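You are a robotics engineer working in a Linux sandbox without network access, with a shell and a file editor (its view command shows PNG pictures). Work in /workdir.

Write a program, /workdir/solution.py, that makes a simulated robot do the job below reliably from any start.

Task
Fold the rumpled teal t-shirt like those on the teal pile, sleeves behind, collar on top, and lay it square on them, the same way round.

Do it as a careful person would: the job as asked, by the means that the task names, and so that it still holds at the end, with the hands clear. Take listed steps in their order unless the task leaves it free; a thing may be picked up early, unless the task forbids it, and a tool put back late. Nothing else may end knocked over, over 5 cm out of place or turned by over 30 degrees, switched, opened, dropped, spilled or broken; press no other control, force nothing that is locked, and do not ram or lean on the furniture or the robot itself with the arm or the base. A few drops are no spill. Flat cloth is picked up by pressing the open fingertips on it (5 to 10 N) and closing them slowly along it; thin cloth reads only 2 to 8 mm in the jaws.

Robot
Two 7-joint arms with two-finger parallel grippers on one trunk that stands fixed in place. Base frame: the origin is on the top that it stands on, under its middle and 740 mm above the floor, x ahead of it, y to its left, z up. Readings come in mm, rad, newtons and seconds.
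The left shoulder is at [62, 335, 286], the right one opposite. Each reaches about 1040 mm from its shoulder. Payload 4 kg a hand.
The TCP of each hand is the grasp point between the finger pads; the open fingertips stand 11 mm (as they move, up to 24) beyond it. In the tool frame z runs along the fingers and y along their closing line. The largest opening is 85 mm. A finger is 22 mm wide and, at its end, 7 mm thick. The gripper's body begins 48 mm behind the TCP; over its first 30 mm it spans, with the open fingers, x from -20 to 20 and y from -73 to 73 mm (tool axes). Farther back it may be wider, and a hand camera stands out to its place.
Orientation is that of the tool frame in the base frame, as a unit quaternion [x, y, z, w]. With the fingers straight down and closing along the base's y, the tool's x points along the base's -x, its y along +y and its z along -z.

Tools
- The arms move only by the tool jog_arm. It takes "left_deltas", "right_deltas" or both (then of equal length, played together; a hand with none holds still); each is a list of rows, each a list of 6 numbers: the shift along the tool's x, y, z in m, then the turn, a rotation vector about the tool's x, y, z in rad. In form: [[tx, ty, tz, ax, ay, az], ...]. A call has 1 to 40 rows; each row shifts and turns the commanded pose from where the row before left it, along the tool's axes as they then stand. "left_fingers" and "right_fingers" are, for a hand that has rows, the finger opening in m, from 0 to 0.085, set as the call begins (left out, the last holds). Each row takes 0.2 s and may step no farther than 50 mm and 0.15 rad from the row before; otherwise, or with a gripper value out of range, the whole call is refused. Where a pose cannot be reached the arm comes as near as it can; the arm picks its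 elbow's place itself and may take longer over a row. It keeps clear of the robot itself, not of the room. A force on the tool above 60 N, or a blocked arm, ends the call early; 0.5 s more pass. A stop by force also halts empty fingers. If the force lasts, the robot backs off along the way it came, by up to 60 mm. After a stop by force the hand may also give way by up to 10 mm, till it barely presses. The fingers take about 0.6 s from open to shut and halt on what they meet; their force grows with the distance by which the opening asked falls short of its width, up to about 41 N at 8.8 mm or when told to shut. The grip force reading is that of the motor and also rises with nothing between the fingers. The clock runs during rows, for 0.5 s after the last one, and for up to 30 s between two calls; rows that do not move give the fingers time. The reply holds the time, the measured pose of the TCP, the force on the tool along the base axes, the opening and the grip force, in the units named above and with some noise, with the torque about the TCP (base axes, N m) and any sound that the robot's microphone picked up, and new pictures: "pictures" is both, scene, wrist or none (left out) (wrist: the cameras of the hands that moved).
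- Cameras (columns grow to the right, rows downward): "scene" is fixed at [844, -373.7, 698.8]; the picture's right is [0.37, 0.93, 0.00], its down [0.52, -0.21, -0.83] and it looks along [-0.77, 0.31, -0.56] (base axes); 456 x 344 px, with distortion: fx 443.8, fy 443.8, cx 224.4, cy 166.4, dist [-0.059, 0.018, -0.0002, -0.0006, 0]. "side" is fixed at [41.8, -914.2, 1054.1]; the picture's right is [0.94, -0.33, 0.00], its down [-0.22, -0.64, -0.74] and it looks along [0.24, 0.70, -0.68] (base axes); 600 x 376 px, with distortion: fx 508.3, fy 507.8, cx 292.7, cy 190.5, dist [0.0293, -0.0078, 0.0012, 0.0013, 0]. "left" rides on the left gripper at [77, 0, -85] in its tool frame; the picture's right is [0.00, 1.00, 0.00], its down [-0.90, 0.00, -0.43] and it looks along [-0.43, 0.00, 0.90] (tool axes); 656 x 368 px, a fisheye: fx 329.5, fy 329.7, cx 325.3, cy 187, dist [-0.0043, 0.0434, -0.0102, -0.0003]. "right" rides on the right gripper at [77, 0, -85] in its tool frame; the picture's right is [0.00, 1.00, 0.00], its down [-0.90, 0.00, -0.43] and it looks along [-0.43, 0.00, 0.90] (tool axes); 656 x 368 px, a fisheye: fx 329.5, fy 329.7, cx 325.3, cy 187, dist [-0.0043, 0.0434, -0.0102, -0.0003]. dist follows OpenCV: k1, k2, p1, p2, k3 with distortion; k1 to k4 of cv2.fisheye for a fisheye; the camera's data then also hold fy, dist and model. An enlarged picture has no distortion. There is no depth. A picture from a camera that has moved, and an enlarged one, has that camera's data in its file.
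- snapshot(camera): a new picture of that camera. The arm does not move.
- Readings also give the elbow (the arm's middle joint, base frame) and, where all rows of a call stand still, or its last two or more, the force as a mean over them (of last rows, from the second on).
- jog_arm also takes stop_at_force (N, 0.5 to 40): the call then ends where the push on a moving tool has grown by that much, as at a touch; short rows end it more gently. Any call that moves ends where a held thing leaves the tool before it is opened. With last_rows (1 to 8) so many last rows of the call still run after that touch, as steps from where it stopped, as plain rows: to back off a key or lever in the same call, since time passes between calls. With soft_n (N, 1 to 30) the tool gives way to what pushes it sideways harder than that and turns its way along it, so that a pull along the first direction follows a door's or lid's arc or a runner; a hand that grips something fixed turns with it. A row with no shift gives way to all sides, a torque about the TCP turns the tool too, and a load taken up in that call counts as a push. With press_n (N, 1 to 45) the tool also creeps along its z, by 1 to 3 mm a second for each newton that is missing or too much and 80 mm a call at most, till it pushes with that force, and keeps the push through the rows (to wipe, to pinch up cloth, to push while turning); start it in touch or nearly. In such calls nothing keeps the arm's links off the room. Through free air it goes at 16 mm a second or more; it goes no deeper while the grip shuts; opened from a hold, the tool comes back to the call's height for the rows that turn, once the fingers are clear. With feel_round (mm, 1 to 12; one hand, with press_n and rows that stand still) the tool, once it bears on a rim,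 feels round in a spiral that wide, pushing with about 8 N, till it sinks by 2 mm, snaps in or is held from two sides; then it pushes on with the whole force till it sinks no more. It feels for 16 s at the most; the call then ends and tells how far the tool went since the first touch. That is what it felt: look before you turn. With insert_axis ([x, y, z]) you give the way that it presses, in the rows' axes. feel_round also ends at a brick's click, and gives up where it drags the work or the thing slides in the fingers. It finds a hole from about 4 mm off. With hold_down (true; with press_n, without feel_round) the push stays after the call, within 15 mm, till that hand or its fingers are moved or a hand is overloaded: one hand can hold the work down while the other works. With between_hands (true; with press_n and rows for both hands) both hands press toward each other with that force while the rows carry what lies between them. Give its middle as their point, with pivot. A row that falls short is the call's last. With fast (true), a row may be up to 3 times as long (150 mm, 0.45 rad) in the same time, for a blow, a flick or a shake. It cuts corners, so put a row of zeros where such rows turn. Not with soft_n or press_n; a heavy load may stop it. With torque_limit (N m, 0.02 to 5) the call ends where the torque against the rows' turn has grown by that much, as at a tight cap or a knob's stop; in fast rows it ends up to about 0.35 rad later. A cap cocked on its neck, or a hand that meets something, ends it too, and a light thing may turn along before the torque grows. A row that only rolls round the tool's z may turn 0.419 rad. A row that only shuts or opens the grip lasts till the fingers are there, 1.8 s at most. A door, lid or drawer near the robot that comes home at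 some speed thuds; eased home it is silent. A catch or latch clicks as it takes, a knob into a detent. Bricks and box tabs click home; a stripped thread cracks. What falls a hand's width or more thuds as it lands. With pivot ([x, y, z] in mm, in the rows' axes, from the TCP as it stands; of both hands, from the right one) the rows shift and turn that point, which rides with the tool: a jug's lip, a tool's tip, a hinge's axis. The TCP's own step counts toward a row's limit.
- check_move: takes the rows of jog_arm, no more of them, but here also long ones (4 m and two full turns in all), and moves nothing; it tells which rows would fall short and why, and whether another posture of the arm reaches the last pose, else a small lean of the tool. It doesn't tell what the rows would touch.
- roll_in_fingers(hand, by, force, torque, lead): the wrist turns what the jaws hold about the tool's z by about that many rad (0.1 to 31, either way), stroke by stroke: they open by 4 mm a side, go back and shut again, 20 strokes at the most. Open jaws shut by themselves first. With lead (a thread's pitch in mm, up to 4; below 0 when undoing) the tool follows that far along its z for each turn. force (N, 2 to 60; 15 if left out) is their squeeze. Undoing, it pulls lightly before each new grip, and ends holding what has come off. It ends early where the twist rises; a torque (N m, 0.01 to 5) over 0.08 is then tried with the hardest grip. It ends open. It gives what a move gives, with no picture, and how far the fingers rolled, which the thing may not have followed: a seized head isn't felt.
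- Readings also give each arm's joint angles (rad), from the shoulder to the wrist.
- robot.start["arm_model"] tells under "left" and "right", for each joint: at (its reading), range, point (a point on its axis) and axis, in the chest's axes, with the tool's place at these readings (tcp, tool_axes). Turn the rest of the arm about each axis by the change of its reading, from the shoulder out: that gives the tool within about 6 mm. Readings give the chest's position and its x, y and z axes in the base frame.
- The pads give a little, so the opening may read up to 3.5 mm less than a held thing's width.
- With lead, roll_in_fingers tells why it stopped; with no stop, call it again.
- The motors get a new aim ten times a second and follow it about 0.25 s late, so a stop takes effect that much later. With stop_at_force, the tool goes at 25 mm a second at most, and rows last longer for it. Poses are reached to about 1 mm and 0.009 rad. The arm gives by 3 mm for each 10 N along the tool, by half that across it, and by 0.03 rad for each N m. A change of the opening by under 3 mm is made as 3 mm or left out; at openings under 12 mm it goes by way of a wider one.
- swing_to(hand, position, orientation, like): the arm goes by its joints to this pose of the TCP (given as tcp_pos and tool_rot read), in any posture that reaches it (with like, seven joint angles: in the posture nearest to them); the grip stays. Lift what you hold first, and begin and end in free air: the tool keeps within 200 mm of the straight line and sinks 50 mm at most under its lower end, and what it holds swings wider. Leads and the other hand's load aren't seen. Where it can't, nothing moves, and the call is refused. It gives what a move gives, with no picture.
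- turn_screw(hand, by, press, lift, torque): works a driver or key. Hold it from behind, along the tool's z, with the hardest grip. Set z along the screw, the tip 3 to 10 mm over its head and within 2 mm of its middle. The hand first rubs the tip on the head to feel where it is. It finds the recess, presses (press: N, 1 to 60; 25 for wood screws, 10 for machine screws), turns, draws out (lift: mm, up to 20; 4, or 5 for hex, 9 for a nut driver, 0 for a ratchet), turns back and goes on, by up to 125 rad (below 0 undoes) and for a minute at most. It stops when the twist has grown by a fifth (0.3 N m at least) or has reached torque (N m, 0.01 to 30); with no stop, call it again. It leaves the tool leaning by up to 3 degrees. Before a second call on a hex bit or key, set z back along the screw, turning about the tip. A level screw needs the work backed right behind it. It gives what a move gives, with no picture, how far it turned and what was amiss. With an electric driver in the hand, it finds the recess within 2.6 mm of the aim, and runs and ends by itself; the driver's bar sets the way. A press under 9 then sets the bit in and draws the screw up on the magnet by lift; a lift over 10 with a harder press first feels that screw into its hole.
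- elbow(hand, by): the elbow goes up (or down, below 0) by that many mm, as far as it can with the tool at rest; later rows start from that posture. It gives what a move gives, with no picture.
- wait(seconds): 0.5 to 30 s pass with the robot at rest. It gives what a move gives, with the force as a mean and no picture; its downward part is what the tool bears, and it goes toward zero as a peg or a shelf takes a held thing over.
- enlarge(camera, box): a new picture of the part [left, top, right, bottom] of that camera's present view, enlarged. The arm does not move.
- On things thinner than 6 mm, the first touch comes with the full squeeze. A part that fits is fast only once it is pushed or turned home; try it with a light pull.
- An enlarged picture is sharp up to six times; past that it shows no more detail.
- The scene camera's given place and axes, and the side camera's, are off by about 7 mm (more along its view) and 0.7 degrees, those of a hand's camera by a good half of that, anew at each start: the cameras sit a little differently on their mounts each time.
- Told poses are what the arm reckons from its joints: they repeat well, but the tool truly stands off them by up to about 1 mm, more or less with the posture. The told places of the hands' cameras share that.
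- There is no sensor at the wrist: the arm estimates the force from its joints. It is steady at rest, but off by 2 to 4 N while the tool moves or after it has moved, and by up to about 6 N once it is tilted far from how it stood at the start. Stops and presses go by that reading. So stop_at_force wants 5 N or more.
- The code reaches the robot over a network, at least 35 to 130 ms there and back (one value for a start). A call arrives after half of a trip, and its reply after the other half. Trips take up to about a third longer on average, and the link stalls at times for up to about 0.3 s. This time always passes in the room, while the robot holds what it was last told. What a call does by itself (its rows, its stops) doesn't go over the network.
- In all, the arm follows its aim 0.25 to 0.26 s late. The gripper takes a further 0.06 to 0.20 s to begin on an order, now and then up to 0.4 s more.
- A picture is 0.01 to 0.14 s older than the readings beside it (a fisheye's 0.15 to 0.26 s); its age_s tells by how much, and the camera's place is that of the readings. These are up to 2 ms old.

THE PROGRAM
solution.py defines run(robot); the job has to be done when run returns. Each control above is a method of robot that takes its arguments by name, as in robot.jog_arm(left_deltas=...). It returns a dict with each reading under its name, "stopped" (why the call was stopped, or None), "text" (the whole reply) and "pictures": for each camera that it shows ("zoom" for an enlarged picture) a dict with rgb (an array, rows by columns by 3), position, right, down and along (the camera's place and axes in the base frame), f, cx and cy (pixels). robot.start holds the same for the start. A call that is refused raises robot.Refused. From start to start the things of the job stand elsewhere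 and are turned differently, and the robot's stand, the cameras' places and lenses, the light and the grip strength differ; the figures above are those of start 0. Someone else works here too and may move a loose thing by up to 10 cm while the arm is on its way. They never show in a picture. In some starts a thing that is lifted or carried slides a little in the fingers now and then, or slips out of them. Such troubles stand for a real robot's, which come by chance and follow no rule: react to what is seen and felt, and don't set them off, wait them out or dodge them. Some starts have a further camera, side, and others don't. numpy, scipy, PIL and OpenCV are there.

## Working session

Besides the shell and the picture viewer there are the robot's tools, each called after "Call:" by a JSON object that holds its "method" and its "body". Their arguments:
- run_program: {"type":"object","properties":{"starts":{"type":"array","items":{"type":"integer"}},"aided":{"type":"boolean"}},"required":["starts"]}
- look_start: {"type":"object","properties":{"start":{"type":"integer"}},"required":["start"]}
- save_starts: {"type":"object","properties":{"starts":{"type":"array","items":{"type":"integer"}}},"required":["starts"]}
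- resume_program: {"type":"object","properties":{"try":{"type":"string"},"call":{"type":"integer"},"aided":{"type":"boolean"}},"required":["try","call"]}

Start 0 reads:
time_s: 0.0
left_tcp_pos: [459.7, 21.3, 372.8]
left_tool_rot: [-0.001, 1.0, 0.0, 0.001]
left_ft_force: [0.0, 0.0, 0.0]
left_moment: [0.0, 0.0, 0.0]
left_grip_width: 85.2
left_grip_force: 0.0
left_joint angles: [0.48, 0.496, -0.339, 1.023, 0.161, 1.646, 2.372]
left_elbow: [238.2, 244.0, 657.0]
right_tcp_pos: [474.2, -412.4, 362.4]
right_tool_rot: [0.0, 1.0, 0.0, 0.0]
right_ft_force: [0.0, 0.0, 0.0]
right_moment: [0.0, 0.0, 0.0]
right_grip_width: 85.2
right_grip_force: 0.1
right_joint angles: [0.522, 0.365, 1.073, 1.401, -0.318, 1.56, -2.616]
right_elbow: [199.1, -259.9, 677.0]
chest position: [-0.1, -0.1, 285.7]
chest axes: [[1.0, 0.0, 0.0], [0.0, 1.0, 0.0], [0.0, 0.0, 1.0]]
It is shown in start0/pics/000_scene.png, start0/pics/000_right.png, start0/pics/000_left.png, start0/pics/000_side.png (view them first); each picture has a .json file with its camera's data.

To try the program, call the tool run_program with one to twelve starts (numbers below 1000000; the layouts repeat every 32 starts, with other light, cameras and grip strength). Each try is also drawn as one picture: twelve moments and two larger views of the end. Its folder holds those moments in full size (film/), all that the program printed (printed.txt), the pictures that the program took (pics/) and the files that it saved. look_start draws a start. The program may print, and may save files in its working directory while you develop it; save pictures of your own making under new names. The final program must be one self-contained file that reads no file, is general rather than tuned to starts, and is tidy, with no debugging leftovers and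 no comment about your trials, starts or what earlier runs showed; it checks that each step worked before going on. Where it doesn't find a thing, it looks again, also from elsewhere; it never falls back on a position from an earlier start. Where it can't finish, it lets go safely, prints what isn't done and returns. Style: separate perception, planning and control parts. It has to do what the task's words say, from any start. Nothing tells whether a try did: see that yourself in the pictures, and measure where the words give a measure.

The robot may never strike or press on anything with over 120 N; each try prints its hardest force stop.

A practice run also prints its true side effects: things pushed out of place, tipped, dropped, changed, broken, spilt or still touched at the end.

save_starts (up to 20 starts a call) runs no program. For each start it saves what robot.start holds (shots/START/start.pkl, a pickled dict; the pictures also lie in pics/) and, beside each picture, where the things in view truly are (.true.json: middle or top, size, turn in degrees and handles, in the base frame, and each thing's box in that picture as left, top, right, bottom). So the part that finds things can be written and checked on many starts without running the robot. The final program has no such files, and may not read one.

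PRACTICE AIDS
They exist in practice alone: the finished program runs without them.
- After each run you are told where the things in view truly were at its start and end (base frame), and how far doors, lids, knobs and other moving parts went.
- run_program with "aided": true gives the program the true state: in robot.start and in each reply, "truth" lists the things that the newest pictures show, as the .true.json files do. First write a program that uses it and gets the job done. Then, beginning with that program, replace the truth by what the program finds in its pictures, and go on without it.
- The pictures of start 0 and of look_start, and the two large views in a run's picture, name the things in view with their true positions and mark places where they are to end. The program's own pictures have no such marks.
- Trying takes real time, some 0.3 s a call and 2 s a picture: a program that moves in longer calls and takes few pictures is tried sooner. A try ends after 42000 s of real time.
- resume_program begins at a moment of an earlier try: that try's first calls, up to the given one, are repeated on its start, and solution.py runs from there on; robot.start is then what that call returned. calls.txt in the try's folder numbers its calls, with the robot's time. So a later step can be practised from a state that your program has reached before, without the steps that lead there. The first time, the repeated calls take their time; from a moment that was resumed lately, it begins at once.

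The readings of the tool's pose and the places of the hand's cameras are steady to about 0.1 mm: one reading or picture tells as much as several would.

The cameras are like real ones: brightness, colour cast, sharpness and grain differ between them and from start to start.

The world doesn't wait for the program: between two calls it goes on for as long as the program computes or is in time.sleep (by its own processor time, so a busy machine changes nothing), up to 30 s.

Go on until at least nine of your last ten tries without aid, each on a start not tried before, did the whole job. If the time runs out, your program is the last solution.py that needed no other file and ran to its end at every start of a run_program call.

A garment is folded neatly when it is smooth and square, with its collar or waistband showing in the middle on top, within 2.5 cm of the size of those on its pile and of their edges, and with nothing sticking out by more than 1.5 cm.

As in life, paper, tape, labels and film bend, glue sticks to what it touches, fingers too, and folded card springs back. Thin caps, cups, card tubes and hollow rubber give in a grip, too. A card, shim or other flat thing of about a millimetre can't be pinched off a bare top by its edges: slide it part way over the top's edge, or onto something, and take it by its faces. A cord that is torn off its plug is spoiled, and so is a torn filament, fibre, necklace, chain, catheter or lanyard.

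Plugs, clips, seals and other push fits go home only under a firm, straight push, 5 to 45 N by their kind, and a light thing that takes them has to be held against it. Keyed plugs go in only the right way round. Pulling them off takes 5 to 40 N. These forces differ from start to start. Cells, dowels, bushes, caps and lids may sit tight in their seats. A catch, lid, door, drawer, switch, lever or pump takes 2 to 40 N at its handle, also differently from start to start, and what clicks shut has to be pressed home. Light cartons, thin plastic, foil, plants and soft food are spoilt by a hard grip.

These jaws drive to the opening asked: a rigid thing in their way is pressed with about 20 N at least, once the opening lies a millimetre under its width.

```bash
cd /workdir; ls -laR . | head -50; cat start0/pics/*.json; nproc; free -g; python3 -V; python3 -c "import cv2, numpy, scipy; print(cv2.__version__, numpy.__version__, scipy.__version__)"; pip list 2>/dev/null
```

```text
.:
total 16
drwxr-xr-x  4 agent agent 4096 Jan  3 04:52 .
drwxr-xr-x 22 root  root  4096 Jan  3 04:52 ..
drwxr-xr-x  2 agent agent 4096 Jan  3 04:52 pics
drwxr-xr-x  3 agent agent 4096 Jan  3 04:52 start0

./pics:
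total 8
drwxr-xr-x 2 agent agent 4096 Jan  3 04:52 .
drwxr-xr-x 4 agent agent 4096 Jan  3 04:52 ..

./start0:
total 12
drwxr-xr-x 3 agent agent 4096 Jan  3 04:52 .
drwxr-xr-x 4 agent agent 4096 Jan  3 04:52 ..
drwxr-xr-x 2 agent agent 4096 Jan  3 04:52 pics

./start0/pics:
total 1152
drwxr-xr-x 2 agent agent   4096 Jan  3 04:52 .
drwxr-xr-x 3 agent agent   4096 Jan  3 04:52 ..
-rw-r--r-- 1 agent agent    268 Jan  1  1970 000_left.json
-rw-r--r-- 1 agent agent 275814 Jan  1  1970 000_left.png
-rw-r--r-- 1 agent agent    269 Jan  1  1970 000_right.json
-rw-r--r-- 1 agent agent 336866 Jan  1  1970 000_right.png
-rw-r--r-- 1 agent agent    271 Jan  1  1970 000_scene.json
-rw-r--r-- 1 agent agent 185361 Jan  1  1970 000_scene.png
-rw-r--r-- 1 agent agent    273 Jan  1  1970 000_side.json
-rw-r--r-- 1 agent agent 345862 Jan  1  1970 000_side.png
{"position": [382.7, 20.7, 458.5], "right": [-0.0022, 1.0, 0.0005], "down": [0.9021, 0.0018, 0.4316], "along": [0.4316, 0.0014, -0.9021], "f": 329.5, "cx": 325.3, "cy": 187.0, "fy": 329.7, "dist": [-0.0043, 0.0434, -0.0102, -0.0003], "model": "fisheye", "age_s": 0.18}{"position": [398.0, -412.4, 446.3], "right": [0.0001, 1.0, -0.0003], "down": [0.9026, 0.0, 0.4305], "along": [0.4305, -0.0003, -0.9026], "f": 329.5, "cx": 325.3, "cy": 187.0, "fy": 329.7, "dist": [-0.0043, 0.0434, -0.0102, -0.0003], "model": "fisheye", "age_s": 0.172}{"position": [844.0, -373.7, 698.8], "right": [0.3707, 0.9288, 0.0], "down": [0.5208, -0.2079, -0.828], "along": [-0.769, 0.3069, -0.5608], "f": 443.8, "cx": 224.4, "cy": 166.4, "fy": 443.8, "dist": [-0.059, 0.018, -0.0002, -0.0006, 0], "model": "radial", "age_s": 0.078}{"position": [41.8, -914.2, 1054.1], "right": [0.9436, -0.3311, 0.0], "down": [-0.2236, -0.6372, -0.7376], "along": [0.2442, 0.696, -0.6753],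 "f": 508.3, "cx": 292.7, "cy": 190.5, "fy": 507.8, "dist": [0.0293, -0.0078, 0.0012, 0.0013, 0], "model": "radial", "age_s": 0.058}2
               total        used        free      shared  buff/cache   available
Mem:               3           0           3           0           0           3
Swap:              0           0           0
Python 3.13.15
4.12.0 2.3.5 1.16.1
```

View /workdir/start0/pics/000_scene.png

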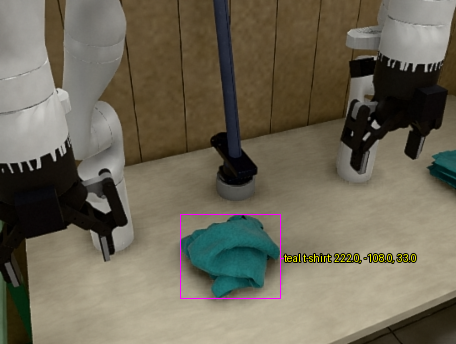

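View /workdir/start0/pics/000_side.png

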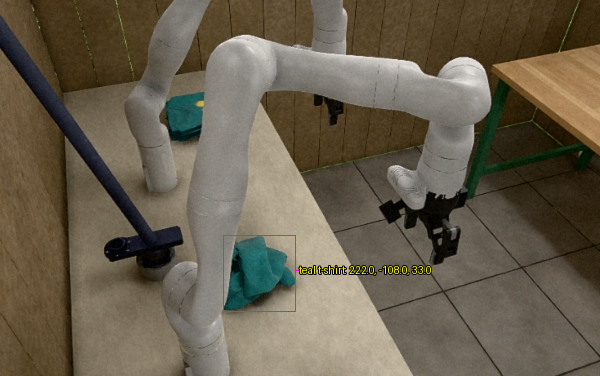

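View /workdir/start0/pics/000_left.png

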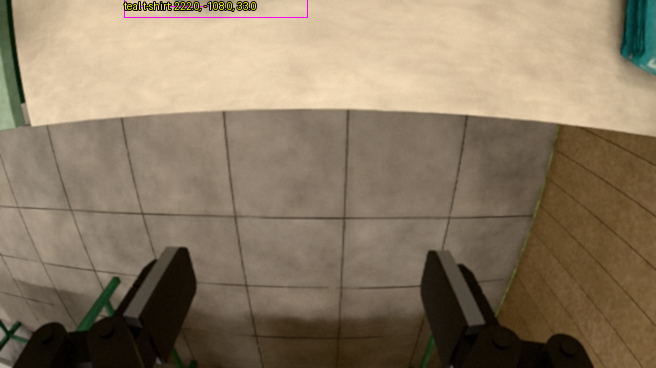

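View /workdir/start0/pics/000_right.png

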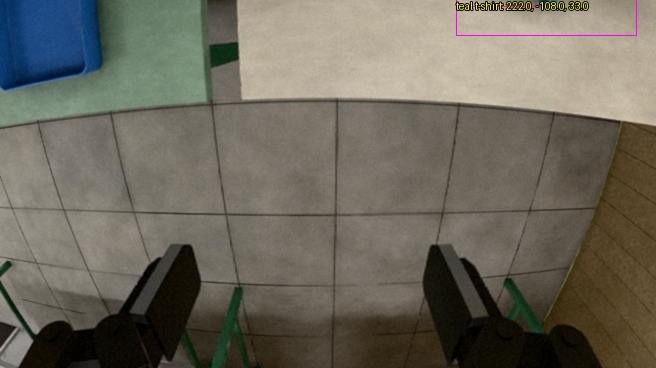

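Call:
{"method": "save_starts", "body": {"starts": [0,1,2,3,4,5,6,7,8,9,10,11,12,13,14,15]}}

```text
shots/0: start.pkl, pics/000_scene.true.json, pics/000_right.true.json, pics/000_left.true.json, pics/000_side.true.json
shots/1: start.pkl, pics/000_scene.true.json, pics/000_right.true.json, pics/000_left.true.json, pics/000_side.true.json
shots/2: start.pkl, pics/000_scene.true.json, pics/000_right.true.json, pics/000_left.true.json, pics/000_side.true.json
shots/3: start.pkl, pics/000_scene.true.json, pics/000_right.true.json, pics/000_left.true.json, pics/000_side.true.json
shots/4: start.pkl, pics/000_scene.true.json, pics/000_right.true.json, pics/000_left.true.json, pics/000_side.true.json
shots/5: start.pkl, pics/000_scene.true.json, pics/000_right.true.json, pics/000_left.true.json, pics/000_side.true.json
shots/6: start.pkl, pics/000_scene.true.json, pics/000_right.true.json, pics/000_left.true.json, pics/000_side.true.json
shots/7: start.pkl, pics/000_scene.true.json, pics/000_right.true.json, pics/000_left.true.json, pics/000_side.true.json
shots/8: start.pkl, pics/000_scene.true.json, pics/000_right.true.json, pics/000_left.true.json, pics/000_side.true.json
shots/9: start.pkl, pics/000_scene.true.json, pics/000_right.true.json, pics/000_left.true.json, pics/000_side.true.json
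shots/10: start.pkl, pics/000_scene.true.json, pics/000_right.true.json, pics/000_left.true.json, pics/000_side.true.json
shots/11: start.pkl, pics/000_scene.true.json, pics/000_right.true.json, pics/000_left.true.json, pics/000_side.true.json
shots/12: start.pkl, pics/000_scene.true.json, pics/000_right.true.json, pics/000_left.true.json, pics/000_side.true.json
shots/13: start.pkl, pics/000_scene.true.json, pics/000_right.true.json, pics/000_left.true.json, pics/000_side.true.json
shots/14: start.pkl, pics/000_scene.true.json, pics/000_right.true.json, pics/000_left.true.json, pics/000_side.true.json
shots/15: start.pkl, pics/000_scene.true.json, pics/000_right.true.json, pics/000_left.true.json, pics/000_side.true.json
```

Call:
{"method": "save_starts", "body": {"starts": [16,17,18,19]}}

```text
shots/16: start.pkl, pics/000_scene.true.json, pics/000_right.true.json, pics/000_left.true.json, pics/000_side.true.json
shots/17: start.pkl, pics/000_scene.true.json, pics/000_right.true.json, pics/000_left.true.json, pics/000_side.true.json
shots/18: start.pkl, pics/000_scene.true.json, pics/000_right.true.json, pics/000_left.true.json, pics/000_side.true.json
shots/19: start.pkl, pics/000_scene.true.json, pics/000_right.true.json, pics/000_left.true.json, pics/000_side.true.json
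```

```bash
cd /workdir; ls shots/0 shots/0/pics; for i in 0 1 2 3; do cat shots/$i/pics/*.true.json; echo; done; python3 -c "
import pickle
d=pickle.load(open('shots/0/start.pkl','rb'))
for k,v in d.items():
    if k=='pictures':
        for c,p in v.items(): print(c,{a:(b if a!='rgb' else b.shape) for a,b in p.items()})
    else: print(k,v)
"
```

```text
shots/0:
pics
start.pkl

shots/0/pics:
000_left.json
000_left.png
000_left.true.json
000_right.json
000_right.png
000_right.true.json
000_scene.json
000_scene.png
000_scene.true.json
000_side.json
000_side.png
000_side.true.json
{"time_s": 0.0, "things": [{"name": "teal t-shirt", "centre": [222.0, -108.0, 33.0], "corners": [[280.0, -24.0, 37.0], [139.0, -6.0, 12.0], [128.0, -189.0, 2.0], [314.0, -178.0, 9.0]], "top_z": 92.0, "own_corners": [[233.0, -58.0, 35.0], [249.0, -77.0, 1.0], [227.0, -148.0, 1.0], [163.0, -3.0, 11.0]], "lies_open": 0.17, "neck": [160.0, -121.0, 2.0], "box": [124, -147, 307, 17]}]}{"time_s": 0.0, "things": [{"name": "teal t-shirt", "centre": [222.0, -108.0, 33.0], "corners": [[280.0, -24.0, 37.0], [139.0, -6.0, 12.0], [128.0, -189.0, 2.0], [314.0, -178.0, 9.0]], "top_z": 92.0, "own_corners": [[233.0, -58.0, 35.0], [249.0, -77.0, 1.0], [227.0, -148.0, 1.0], [163.0, -3.0, 11.0]], "lies_open": 0.17, "neck": [160.0, -121.0, 2.0], "box": [456, -148, 636, 35]}]}{"time_s": 0.0, "things": [{"name": "teal t-shirt", "centre": [222.0, -108.0, 33.0], "corners": [[280.0, -24.0, 37.0], [139.0, -6.0, 12.0], [128.0, -189.0, 2.0], [314.0, -178.0, 9.0]], "top_z": 92.0, "own_corners": [[233.0, -58.0, 35.0], [249.0, -77.0, 1.0], [227.0, -148.0, 1.0], [163.0, -3.0, 11.0]], "lies_open": 0.17, "neck": [160.0, -121.0, 2.0], "box": [180, 214, 280, 298]}]}{"time_s": 0.0, "things": [{"name": "teal t-shirt", "centre": [222.0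, -108.0, 33.0], "corners": [[280.0, -24.0, 37.0], [139.0, -6.0, 12.0], [128.0, -189.0, 2.0], [314.0, -178.0, 9.0]], "top_z": 92.0, "own_corners": [[233.0, -58.0, 35.0], [249.0, -77.0, 1.0], [227.0, -148.0, 1.0], [163.0, -3.0, 11.0]], "lies_open": 0.17, "neck": [160.0, -121.0, 2.0], "box": [223, 235, 295, 311]}]}
{"time_s": 0.0, "things": [{"name": "teal t-shirt", "centre": [268.0, -201.0, 33.0], "corners": [[364.0, -164.0, 37.0], [257.0, -70.0, 12.0], [145.0, -215.0, 2.0], [305.0, -311.0, 9.0]], "top_z": 92.0, "own_corners": [[305.0, -166.0, 35.0], [308.0, -191.0, 1.0], [250.0, -237.0, 1.0], [278.0, -81.0, 11.0]], "lies_open": 0.17, "neck": [209.0, -177.0, 2.0], "box": [128, -122, 322, 49]}]}{"time_s": 0.0, "things": [{"name": "teal t-shirt", "centre": [268.0, -201.0, 33.0], "corners": [[364.0, -164.0, 37.0], [257.0, -70.0, 12.0], [145.0, -215.0, 2.0], [305.0, -311.0, 9.0]], "top_z": 92.0, "own_corners": [[305.0, -166.0, 35.0], [308.0, -191.0, 1.0], [250.0, -237.0, 1.0], [278.0, -81.0, 11.0]], "lies_open": 0.17, "neck": [209.0, -177.0, 2.0], "box": [468, -129, 654, 70]}]}{"time_s": 0.0, "things": [{"name": "teal t-shirt", "centre": [268.0, -201.0, 33.0], "corners": [[364.0, -164.0, 37.0], [257.0, -70.0, 12.0], [145.0, -215.0, 2.0], [305.0, -311.0, 9.0]], "top_z": 92.0, "own_corners": [[305.0, -166.0, 35.0], [308.0, -191.0, 1.0], [250.0, -237.0, 1.0], [278.0, -81.0, 11.0]], "lies_open": 0.17, "neck": [209.0, -177.0, 2.0], "box": [173, 197, 268, 274]}]}{"time_s": 0.0, "things": [{"name": "teal t-shirt", "centre": [268.0, -201.0, 33.0], "corners": [[364.0, -164.0, 37.0], [257.0, -70.0, 12.0], [145.0, -215.0, 2.0], [305.0, -311.0, 9.0]], "top_z": 92.0, "own_corners": [[305.0, -166.0, 35.0], [308.0, -191.0, 1.0], [250.0, -237.0, 1.0], [278.0, -81.0, 11.0]], "lies_open": 0.17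, "neck": [209.0, -177.0, 2.0], "box": [187, 267, 303, 357]}]}
{"time_s": 0.0, "things": [{"name": "teal t-shirt", "centre": [246.0, -10.0, 33.0], "corners": [[318.0, 62.0, 37.0], [182.0, 104.0, 12.0], [140.0, -74.0, 2.0], [325.0, -95.0, 9.0]], "top_z": 92.0, "own_corners": [[266.0, 37.0, 35.0], [279.0, 16.0, 1.0], [245.0, -51.0, 1.0], [206.0, 103.0, 11.0]], "lies_open": 0.17, "neck": [183.0, -13.0, 2.0], "box": [62, -120, 265, 77]}]}{"time_s": 0.0, "things": [{"name": "teal t-shirt", "centre": [246.0, -10.0, 33.0], "corners": [[318.0, 62.0, 37.0], [182.0, 104.0, 12.0], [140.0, -74.0, 2.0], [325.0, -95.0, 9.0]], "top_z": 92.0, "own_corners": [[266.0, 37.0, 35.0], [279.0, 16.0, 1.0], [245.0, -51.0, 1.0], [206.0, 103.0, 11.0]], "lies_open": 0.17, "neck": [183.0, -13.0, 2.0], "box": [340, -64, 515, 105]}]}{"time_s": 0.0, "things": [{"name": "teal t-shirt", "centre": [246.0, -10.0, 33.0], "corners": [[318.0, 62.0, 37.0], [182.0, 104.0, 12.0], [140.0, -74.0, 2.0], [325.0, -95.0, 9.0]], "top_z": 92.0, "own_corners": [[266.0, 37.0, 35.0], [279.0, 16.0, 1.0], [245.0, -51.0, 1.0], [206.0, 103.0, 11.0]], "lies_open": 0.17, "neck": [183.0, -13.0, 2.0], "box": [164, 230, 290, 347]}]}{"time_s": 0.0, "things": [{"name": "teal t-shirt", "centre": [246.0, -10.0, 33.0], "corners": [[318.0, 62.0, 37.0], [182.0, 104.0, 12.0], [140.0, -74.0, 2.0], [325.0, -95.0, 9.0]], "top_z": 92.0, "own_corners": [[266.0, 37.0, 35.0], [279.0, 16.0, 1.0], [245.0, -51.0, 1.0], [206.0, 103.0, 11.0]], "lies_open": 0.17, "neck": [183.0, -13.0, 2.0], "box": [184, 258, 311, 376]}]}
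{"time_s": 0.0, "things": [{"name": "teal t-shirt", "centre": [266.0, -59.0, 33.0], "corners": [[330.0, 22.0, 36.0], [190.0, 48.0, 12.0], [168.0, -134.0, 2.0], [355.0, -133.0, 9.0]], "top_z": 92.0, "own_corners": [[281.0, -9.0, 35.0], [296.0, -29.0, 1.0], [269.0, -99.0, 1.0], [214.0, 49.0, 11.0]], "lies_open": 0.17, "neck": [204.0, -68.0, 2.0], "box": [178, -116, 361, 40]}]}{"time_s": 0.0, "things": [{"name": "teal t-shirt", "centre": [266.0, -59.0, 33.0], "corners": [[330.0, 22.0, 36.0], [190.0, 48.0, 12.0], [168.0, -134.0, 2.0], [355.0, -133.0, 9.0]], "top_z": 92.0, "own_corners": [[281.0, -9.0, 35.0], [296.0, -29.0, 1.0], [269.0, -99.0, 1.0], [214.0, 49.0, 11.0]], "lies_open": 0.17, "neck": [204.0, -68.0, 2.0], "box": [414, -48, 567, 113]}]}{"time_s": 0.0, "things": [{"name": "teal t-shirt", "centre": [266.0, -59.0, 33.0], "corners": [[330.0, 22.0, 36.0], [190.0, 48.0, 12.0], [168.0, -134.0, 2.0], [355.0, -133.0, 9.0]], "top_z": 92.0, "own_corners": [[281.0, -9.0, 35.0], [296.0, -29.0, 1.0], [269.0, -99.0, 1.0], [214.0, 49.0, 11.0]], "lies_open": 0.17, "neck": [204.0, -68.0, 2.0], "box": [157, 223, 293, 313]}]}{"time_s": 0.0, "things": [{"name": "teal t-shirt", "centre": [266.0, -59.0, 33.0], "corners": [[330.0, 22.0, 36.0], [190.0, 48.0, 12.0], [168.0, -134.0, 2.0], [355.0, -133.0, 9.0]], "top_z": 92.0, "own_corners": [[281.0, -9.0, 35.0], [296.0, -29.0, 1.0], [269.0, -99.0, 1.0], [214.0, 49.0, 11.0]], "lies_open": 0.17, "neck": [204.0, -68.0, 2.0], "box": [240, 259, 365, 362]}]}
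stopped None
text time_s: 0.0
left_tcp_pos: [459.7, 21.3, 372.8]
left_tool_rot: [-0.001, 1.0, 0.0, 0.001]
left_ft_force: [0.0, 0.0, 0.0]
left_moment: [0.0, 0.0, 0.0]
left_grip_width: 85.2
left_grip_force: 0.0
left_joint angles: [0.48, 0.496, -0.339, 1.023, 0.161, 1.646, 2.372]
left_elbow: [238.2, 244.0, 657.0]
right_tcp_pos: [474.2, -412.4, 362.4]
right_tool_rot: [0.0, 1.0, 0.0, 0.0]
right_ft_force: [0.0, 0.0, 0.0]
right_moment: [0.0, 0.0, 0.0]
right_grip_width: 85.2
right_grip_force: 0.1
right_joint angles: [0.522, 0.365, 1.073, 1.401, -0.318, 1.56, -2.616]
right_elbow: [199.1, -259.9, 677.0]
chest position: [-0.1, -0.1, 285.7]
chest axes: [[1.0, 0.0, 0.0], [0.0, 1.0, 0.0], [0.0, 0.0, 1.0]]
time_s 0.0
left_tcp_pos [459.7, 21.3, 372.8]
left_tool_rot [-0.001, 1.0, 0.0, 0.001]
left_ft_force [0.0, 0.0, 0.0]
left_moment [0.0, 0.0, 0.0]
left_grip_width 85.2
left_grip_force 0.0
left_joint angles [0.48, 0.496, -0.339, 1.023, 0.161, 1.646, 2.372]
left_elbow [238.2, 244.0, 657.0]
right_tcp_pos [474.2, -412.4, 362.4]
right_tool_rot [0.0, 1.0, 0.0, 0.0]
right_ft_force [0.0, 0.0, 0.0]
right_moment [0.0, 0.0, 0.0]
right_grip_width 85.2
right_grip_force 0.1
right_joint angles [0.522, 0.365, 1.073, 1.401, -0.318, 1.56, -2.616]
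right_elbow [199.1, -259.9, 677.0]
chest position [-0.1, -0.1, 285.7]
chest axes [[1.0, 0.0, 0.0], [0.0, 1.0, 0.0], [0.0, 0.0, 1.0]]
scene {'position': array([ 844. , -373.7,  698.8]), 'right': array([0.3707, 0.9288, 0.    ]), 'down': array([ 0.5208, -0.2079, -0.828 ]), 'along': array([-0.769 ,  0.3069, -0.5608]), 'f': 443.8, 'cx': 224.4, 'cy': 166.4, 'fy': 443.8, 'dist': array([-0.059 ,  0.018 , -0.0002, -0.0006,  0.    ]), 'model': 'radial', 'age_s': 0.078, 'rgb': (344, 456, 3)}
right {'position': array([ 398. , -412.4,  446.3]), 'right': array([ 1.e-04,  1.e+00, -3.e-04]), 'down': array([0.9026, 0.    , 0.4305]), 'along': array([ 4.305e-01, -3.000e-04, -9.026e-01]), 'f': 329.5, 'cx': 325.3, 'cy': 187.0, 'fy': 329.7, 'dist': array([-0.0043,  0.0434, -0.0102, -0.0003]), 'model': 'fisheye', 'age_s': 0.172, 'rgb': (368, 656, 3)}
left {'position': array([382.7,  20.7, 458.5]), 'right': array([-2.2e-03,  1.0e+00,  5.0e-04]), 'down': array([0.9021, 0.0018, 0.4316]), 'along': array([ 0.4316,  0.0014, -0.9021]), 'f': 329.5, 'cx': 325.3, 'cy': 187.0, 'fy': 329.7, 'dist': array([-0.0043,  0.0434, -0.0102, -0.0003]), 'model': 'fisheye', 'age_s': 0.18, 'rgb': (368, 656, 3)}
side {'position': array([  41.8, -914.2, 1054.1]), 'right': array([ 0.9436, -0.3311,  0.    ]), 'down': array([-0.2236, -0.6372, -0.7376]), 'along': array([ 0.2442,  0.696 , -0.6753]), 'f': 508.3, 'cx': 292.7, 'cy': 190.5, 'fy': 507.8, 'dist': array([ 0.0293, -0.0078,  0.0012,  0.0013,  0.    ]), 'model': 'radial', 'age_s': 0.058, 'rgb': (376, 600, 3)}
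arm_model {'left': {'at': [0.48031, 0.49498, -0.33772, 1.02189, 0.16022, 1.64654, 2.3719], 'range': [[-3.05433, 3.05433], [-2.19911, 2.19911], [-3.05433, 3.05433], [0.03491, 2.53073], [-3.05433, 3.05433], [-2.04204, 2.04204], [-3.05433, 3.05433]], 'point': [[60.0, 330.0, -128.3], [62.5, 334.8, 0.0], [154.1, 294.2, 185.2], [238.3, 243.6, 371.3], [383.4, 94.8, 388.3], [459.2, 21.3, 396.4], [459.4, 21.2, 229.0]], 'axis': [[0.0, 0.0, -1.0], [0.462, 0.8869, 0.0], [0.4213, -0.2195, 0.88], [0.6945, 0.702, -0.1574], [0.7173, -0.6925, 0.0767], [0.6945, 0.7195, 0.0016], [0.0019, 0.0004, -1.0]], 'slides': [False, False, False, False, False, False, False], 'tcp': [459.7, 21.3, 86.9], 'tool_axes': [[-1.0, -0.0021, -0.0019], [-0.0021, 1.0, 0.0004], [0.0019, 0.0004, -1.0]]}, 'right': {'at': [0.52203, 0.36408, 1.0725, 1.40167, -0.31817, 1.55945, -2.61677], 'range': [[-3.05433, 3.05433], [-2.19911, 2.19911], [-3.05433, 3.05433], [0.03491, 2.53073], [-3.05433, 3.05433], [-2.04204, 2.04204], [-3.05433, 3.05433]], 'point': [[60.0, -330.0, -128.3], [62.7, -334.7, 0.0], [130.8, -302.8, 196.6], [198.7, -260.2, 391.2], [382.1, -359.4, 387.1], [473.9, -412.3, 386.0], [474.1, -412.3, 218.5]], 'axis': [[0.0, 0.0, 1.0], [-0.4987, 0.8668, 0.0], [-0.3086, -0.1776, -0.9345], [0.4732, 0.8236, -0.3128], [-0.8653, 0.5011, 0.0104], [0.5011, 0.8654, 0.0], [-0.0008, 0.0004, 1.0]], 'slides': [False, False, False, False, False, False, False], 'tcp': [474.2, -412.3, 76.5], 'tool_axes': [[-1.0, 0.0001, -0.0008], [0.0001, 1.0, -0.0004], [0.0008, -0.0004, -1.0]]}}
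```

```bash
cd /workdir; cat > mont.py <<'E'
import cv2, numpy as np, sys
def mont(ims, cols, size=None, labels=None):
    if size is None: size=(ims[0].shape[1], ims[0].shape[0])
    out=[]
    for i,im in enumerate(ims):
        s=min(size[0]/im.shape[1], size[1]/im.shape[0])
        r=cv2.resize(im,None,fx=s,fy=s,interpolation=cv2.INTER_AREA if s<1 else cv2.INTER_CUBIC)
        c=np.zeros((size[1],size[0],3),np.uint8); c[:r.shape[0],:r.shape[1]]=r[:size[1],:size[0]]
        if labels: cv2.putText(c,str(labels[i]),(4,16),0,0.55,(0,255,255),2)
        out.append(c)
    while len(out)%cols: out.append(np.zeros_like(out[0]))
    return np.vstack([np.hstack(out[i:i+cols]) for i in range(0,len(out),cols)])
if __name__=='__main__':
    o,cols,w,h=sys.argv[1],int(sys.argv[2]),int(sys.argv[3]),int(sys.argv[4])
    fs=sys.argv[5:]
    cv2.imwrite(o,mont([cv2.imread(f) for f in fs],cols,(w,h),[f.split('/')[-1][:-4] if 'shots' not in f else f.split('/')[1] for f in fs]))
E
mkdir -p v; python3 mont.py v/a.jpg 5 380 270 $(for i in $(seq 0 19); do echo shots/$i/pics/000_scene.png; done); python3 mont.py v/b.jpg 5 400 250 $(for i in $(seq 0 19); do echo shots/$i/pics/000_side.png; done)
python3 -c "
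import pickle,json
for i in range(20):
    d=pickle.load(open(f'shots/{i}/start.pkl','rb'))
    t=json.load(open(f'shots/{i}/pics/000_scene.true.json'))['things']
    print(i,d['left_tcp_pos'],d['right_tcp_pos'],d['chest position'],d['arm_model']['left']['point'][0],[(c,p['rgb'].shape[:2],p['f'],p['model']) for c,p in d['pictures'].items() if c!='right'],d['pictures']['scene']['position'])
    print('   ',[(x['name'],x['centre'],x['top_z'],x['lies_open']) for x in t])
"
```

```text
0 [459.7, 21.3, 372.8] [474.2, -412.4, 362.4] [-0.1, -0.1, 285.7] [60.0, 330.0, -128.3] [('scene', (344, 456), 443.8, 'radial'), ('left', (368, 656), 329.5, 'fisheye'), ('side', (376, 600), 508.3, 'radial')] [ 844.  -373.7  698.8]
    [('teal t-shirt', [222.0, -108.0, 33.0], 92.0, 0.17)]
1 [455.4, -63.7, 372.2] [469.5, -530.6, 335.9] [-0.1, 0.2, 285.9] [60.0, 330.0, -128.3] [('scene', (344, 456), 443.8, 'radial'), ('left', (368, 656), 329.5, 'fisheye'), ('side', (376, 600), 508.3, 'radial')] [ 781.9 -571.5  725.9]
    [('teal t-shirt', [268.0, -201.0, 33.0], 92.0, 0.17)]
2 [426.2, 173.2, 303.5] [356.4, -117.4, 360.6] [0.1, 0.1, 285.7] [60.0, 330.0, -128.3] [('scene', (344, 456), 443.8, 'radial'), ('left', (368, 656), 329.5, 'fisheye'), ('side', (376, 600), 508.3, 'radial')] [ -27.8 -303.8  770.8]
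    [('teal t-shirt', [246.0, -10.0, 33.0], 92.0, 0.17)]
3 [459.5, 17.6, 372.6] [366.8, -277.7, 368.5] [0.2, 0.2, 285.7] [60.0, 330.0, -128.3] [('scene', (344, 456), 443.8, 'radial'), ('left', (368, 656), 329.5, 'fisheye'), ('side', (376, 600), 508.3, 'radial')] [643.2 361.7 607.9]
    [('teal t-shirt', [266.0, -59.0, 33.0], 92.0, 0.17)]
4 [536.5, 87.7, 318.6] [452.9, -301.3, 348.1] [0.2, 0.1, 285.8] [60.0, 330.0, -128.3] [('scene', (344, 456), 443.8, 'radial'), ('left', (368, 656), 329.5, 'fisheye'), ('side', (376, 600), 508.3, 'radial')] [ 765.8 -159.1  816. ]
    [('teal t-shirt', [229.0, -99.0, 33.0], 91.0, 0.18)]
5 [460.0, 10.0, 373.1] [482.0, -360.7, 298.8] [-0.2, 0.0, 285.7] [60.0, 330.0, -128.3] [('scene', (344, 456), 443.8, 'radial'), ('left', (368, 656), 329.5, 'fisheye'), ('side', (376, 600), 508.3, 'radial')] [ 866.2 -385.6  617.3]
    [('teal t-shirt', [323.0, -72.0, 33.0], 92.0, 0.18)]
6 [459.1, 20.3, 372.2] [498.1, -438.6, 281.5] [0.0, -0.0, 285.8] [60.0, 330.0, -128.3] [('scene', (344, 456), 416.0, 'radial'), ('left', (368, 656), 329.5, 'fisheye'), ('side', (376, 600), 508.3, 'radial')] [ 758.3 -556.8  709.7]
    [('teal t-shirt', [307.0, -50.0, 33.0], 92.0, 0.17)]
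7 [495.8, 222.9, 268.8] [431.0, -159.4, 263.9] [0.1, 0.1, 285.7] [60.0, 330.0, -128.3] [('scene', (344, 456), 442.7, 'radial'), ('left', (368, 656), 329.5, 'fisheye'), ('side', (376, 600), 508.3, 'radial')] [782.8 236.8 706.2]
    [('teal t-shirt', [270.0, -49.0, 33.0], 92.0, 0.18)]
8 [451.9, 87.1, 311.2] [460.7, -288.7, 318.9] [-0.0, 0.1, 285.7] [60.0, 330.0, -128.3] [('scene', (344, 456), 443.8, 'radial'), ('left', (368, 656), 329.5, 'fisheye'), ('side', (376, 600), 508.3, 'radial')] [ 774.4 -358.9  669.9]
    [('teal t-shirt', [257.0, 18.0, 33.0], 92.0, 0.18)]
9 [426.2, 173.0, 315.7] [438.0, -140.5, 330.3] [0.1, 0.2, 285.9] [60.0, 330.0, -128.3] [('scene', (344, 456), 443.8, 'radial'), ('left', (368, 656), 329.5, 'fisheye'), ('side', (376, 600), 508.3, 'radial')] [ 765.7 -214.2  646.3]
    [('teal t-shirt', [219.0, 62.0, 33.0], 92.0, 0.18)]
10 [455.2, -63.3, 373.0] [403.7, -484.5, 324.1] [-0.1, 0.1, 285.9] [60.0, 330.0, -128.3] [('scene', (344, 456), 443.8, 'radial'), ('left', (368, 656), 329.5, 'fisheye'), ('side', (376, 600), 508.3, 'radial')] [ 964.2 -288.2 1076.7]
    [('teal t-shirt', [267.0, -173.0, 33.0], 92.0, 0.17)]
11 [451.2, 86.6, 320.8] [445.2, -311.6, 290.5] [-0.1, -0.0, 285.9] [60.0, 330.0, -128.3] [('scene', (344, 456), 443.8, 'radial'), ('left', (368, 656), 329.5, 'fisheye'), ('side', (376, 600), 508.3, 'radial')] [-100.5 -511.1  731.6]
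    [('teal t-shirt', [249.0, -121.0, 33.0], 92.0, 0.17)]
12 [537.5, 78.7, 287.8] [408.5, -357.3, 291.9] [0.1, -0.2, 285.9] [60.0, 330.0, -128.3] [('scene', (344, 456), 443.8, 'radial'), ('left', (368, 656), 329.5, 'fisheye'), ('side', (376, 600), 508.3, 'radial')] [ -29.1 -664.2  685.2]
    [('teal t-shirt', [290.0, -109.0, 33.0], 92.0, 0.17)]
13 [400.4, 226.0, 326.7] [436.9, -144.2, 356.4] [-0.1, 0.1, 285.9] [60.0, 330.0, -128.3] [('scene', (344, 456), 443.8, 'radial'), ('left', (368, 656), 329.5, 'fisheye'), ('side', (376, 600), 508.3, 'radial')] [885.5 127.4 578.3]
    [('teal t-shirt', [326.0, -21.0, 33.0], 92.0, 0.18)]
14 [425.6, 175.7, 335.5] [497.5, -218.7, 265.5] [0.1, 0.2, 285.7] [60.0, 330.0, -128.3] [('scene', (344, 456), 443.8, 'radial'), ('left', (368, 656), 329.5, 'fisheye'), ('side', (376, 600), 508.3, 'radial')] [ 876.4 -226.   760.2]
    [('teal t-shirt', [208.0, -13.0, 33.0], 92.0, 0.18)]
15 [424.6, 177.1, 273.4] [423.0, -180.5, 367.2] [0.1, 0.1, 286.0] [60.0, 330.0, -128.3] [('scene', (344, 456), 443.8, 'radial'), ('left', (368, 656), 329.5, 'fisheye'), ('side', (376, 600), 508.3, 'radial')] [-109.   303.3  801.1]
    [('teal t-shirt', [283.0, 38.0, 33.0], 92.0, 0.17)]
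16 [454.4, -70.8, 372.3] [412.6, -630.4, 289.3] [0.1, 0.0, 285.8] [60.0, 330.0, -128.3] [('scene', (344, 456), 375.1, 'radial'), ('left', (368, 656), 329.5, 'fisheye'), ('side', (376, 600), 508.3, 'radial')] [ 930.7 -440.   659. ]
    [('teal t-shirt', [312.0, -197.0, 33.0], 92.0, 0.18)]
17 [455.5, 61.9, 363.0] [492.1, -378.2, 321.5] [0.0, 0.0, 285.8] [60.0, 330.0, -128.3] [('scene', (344, 456), 443.8, 'radial'), ('left', (368, 656), 329.5, 'fisheye'), ('side', (376, 600), 508.3, 'radial')] [ 859.6 -345.6  672.8]
    [('teal t-shirt', [233.0, -34.0, 33.0], 92.0, 0.17)]
18 [368.9, -73.6, 341.3] [486.9, -610.1, 289.1] [0.1, 0.0, 285.8] [60.0, 330.0, -128.3] [('scene', (344, 456), 442.3, 'radial'), ('left', (368, 656), 329.5, 'fisheye'), ('side', (376, 600), 508.3, 'radial')] [ 962.6 -496.5  620.5]
    [('teal t-shirt', [257.0, -147.0, 33.0], 92.0, 0.18)]
19 [449.4, 98.1, 281.4] [433.4, -406.9, 351.3] [-0.0, 0.1, 285.8] [60.0, 330.0, -128.3] [('scene', (344, 456), 443.8, 'radial'), ('left', (368, 656), 329.5, 'fisheye'), ('side', (376, 600), 508.3, 'radial')] [ 56.5 386.7 746.3]
    [('teal t-shirt', [259.0, -57.0, 33.0], 92.0, 0.18)]
```

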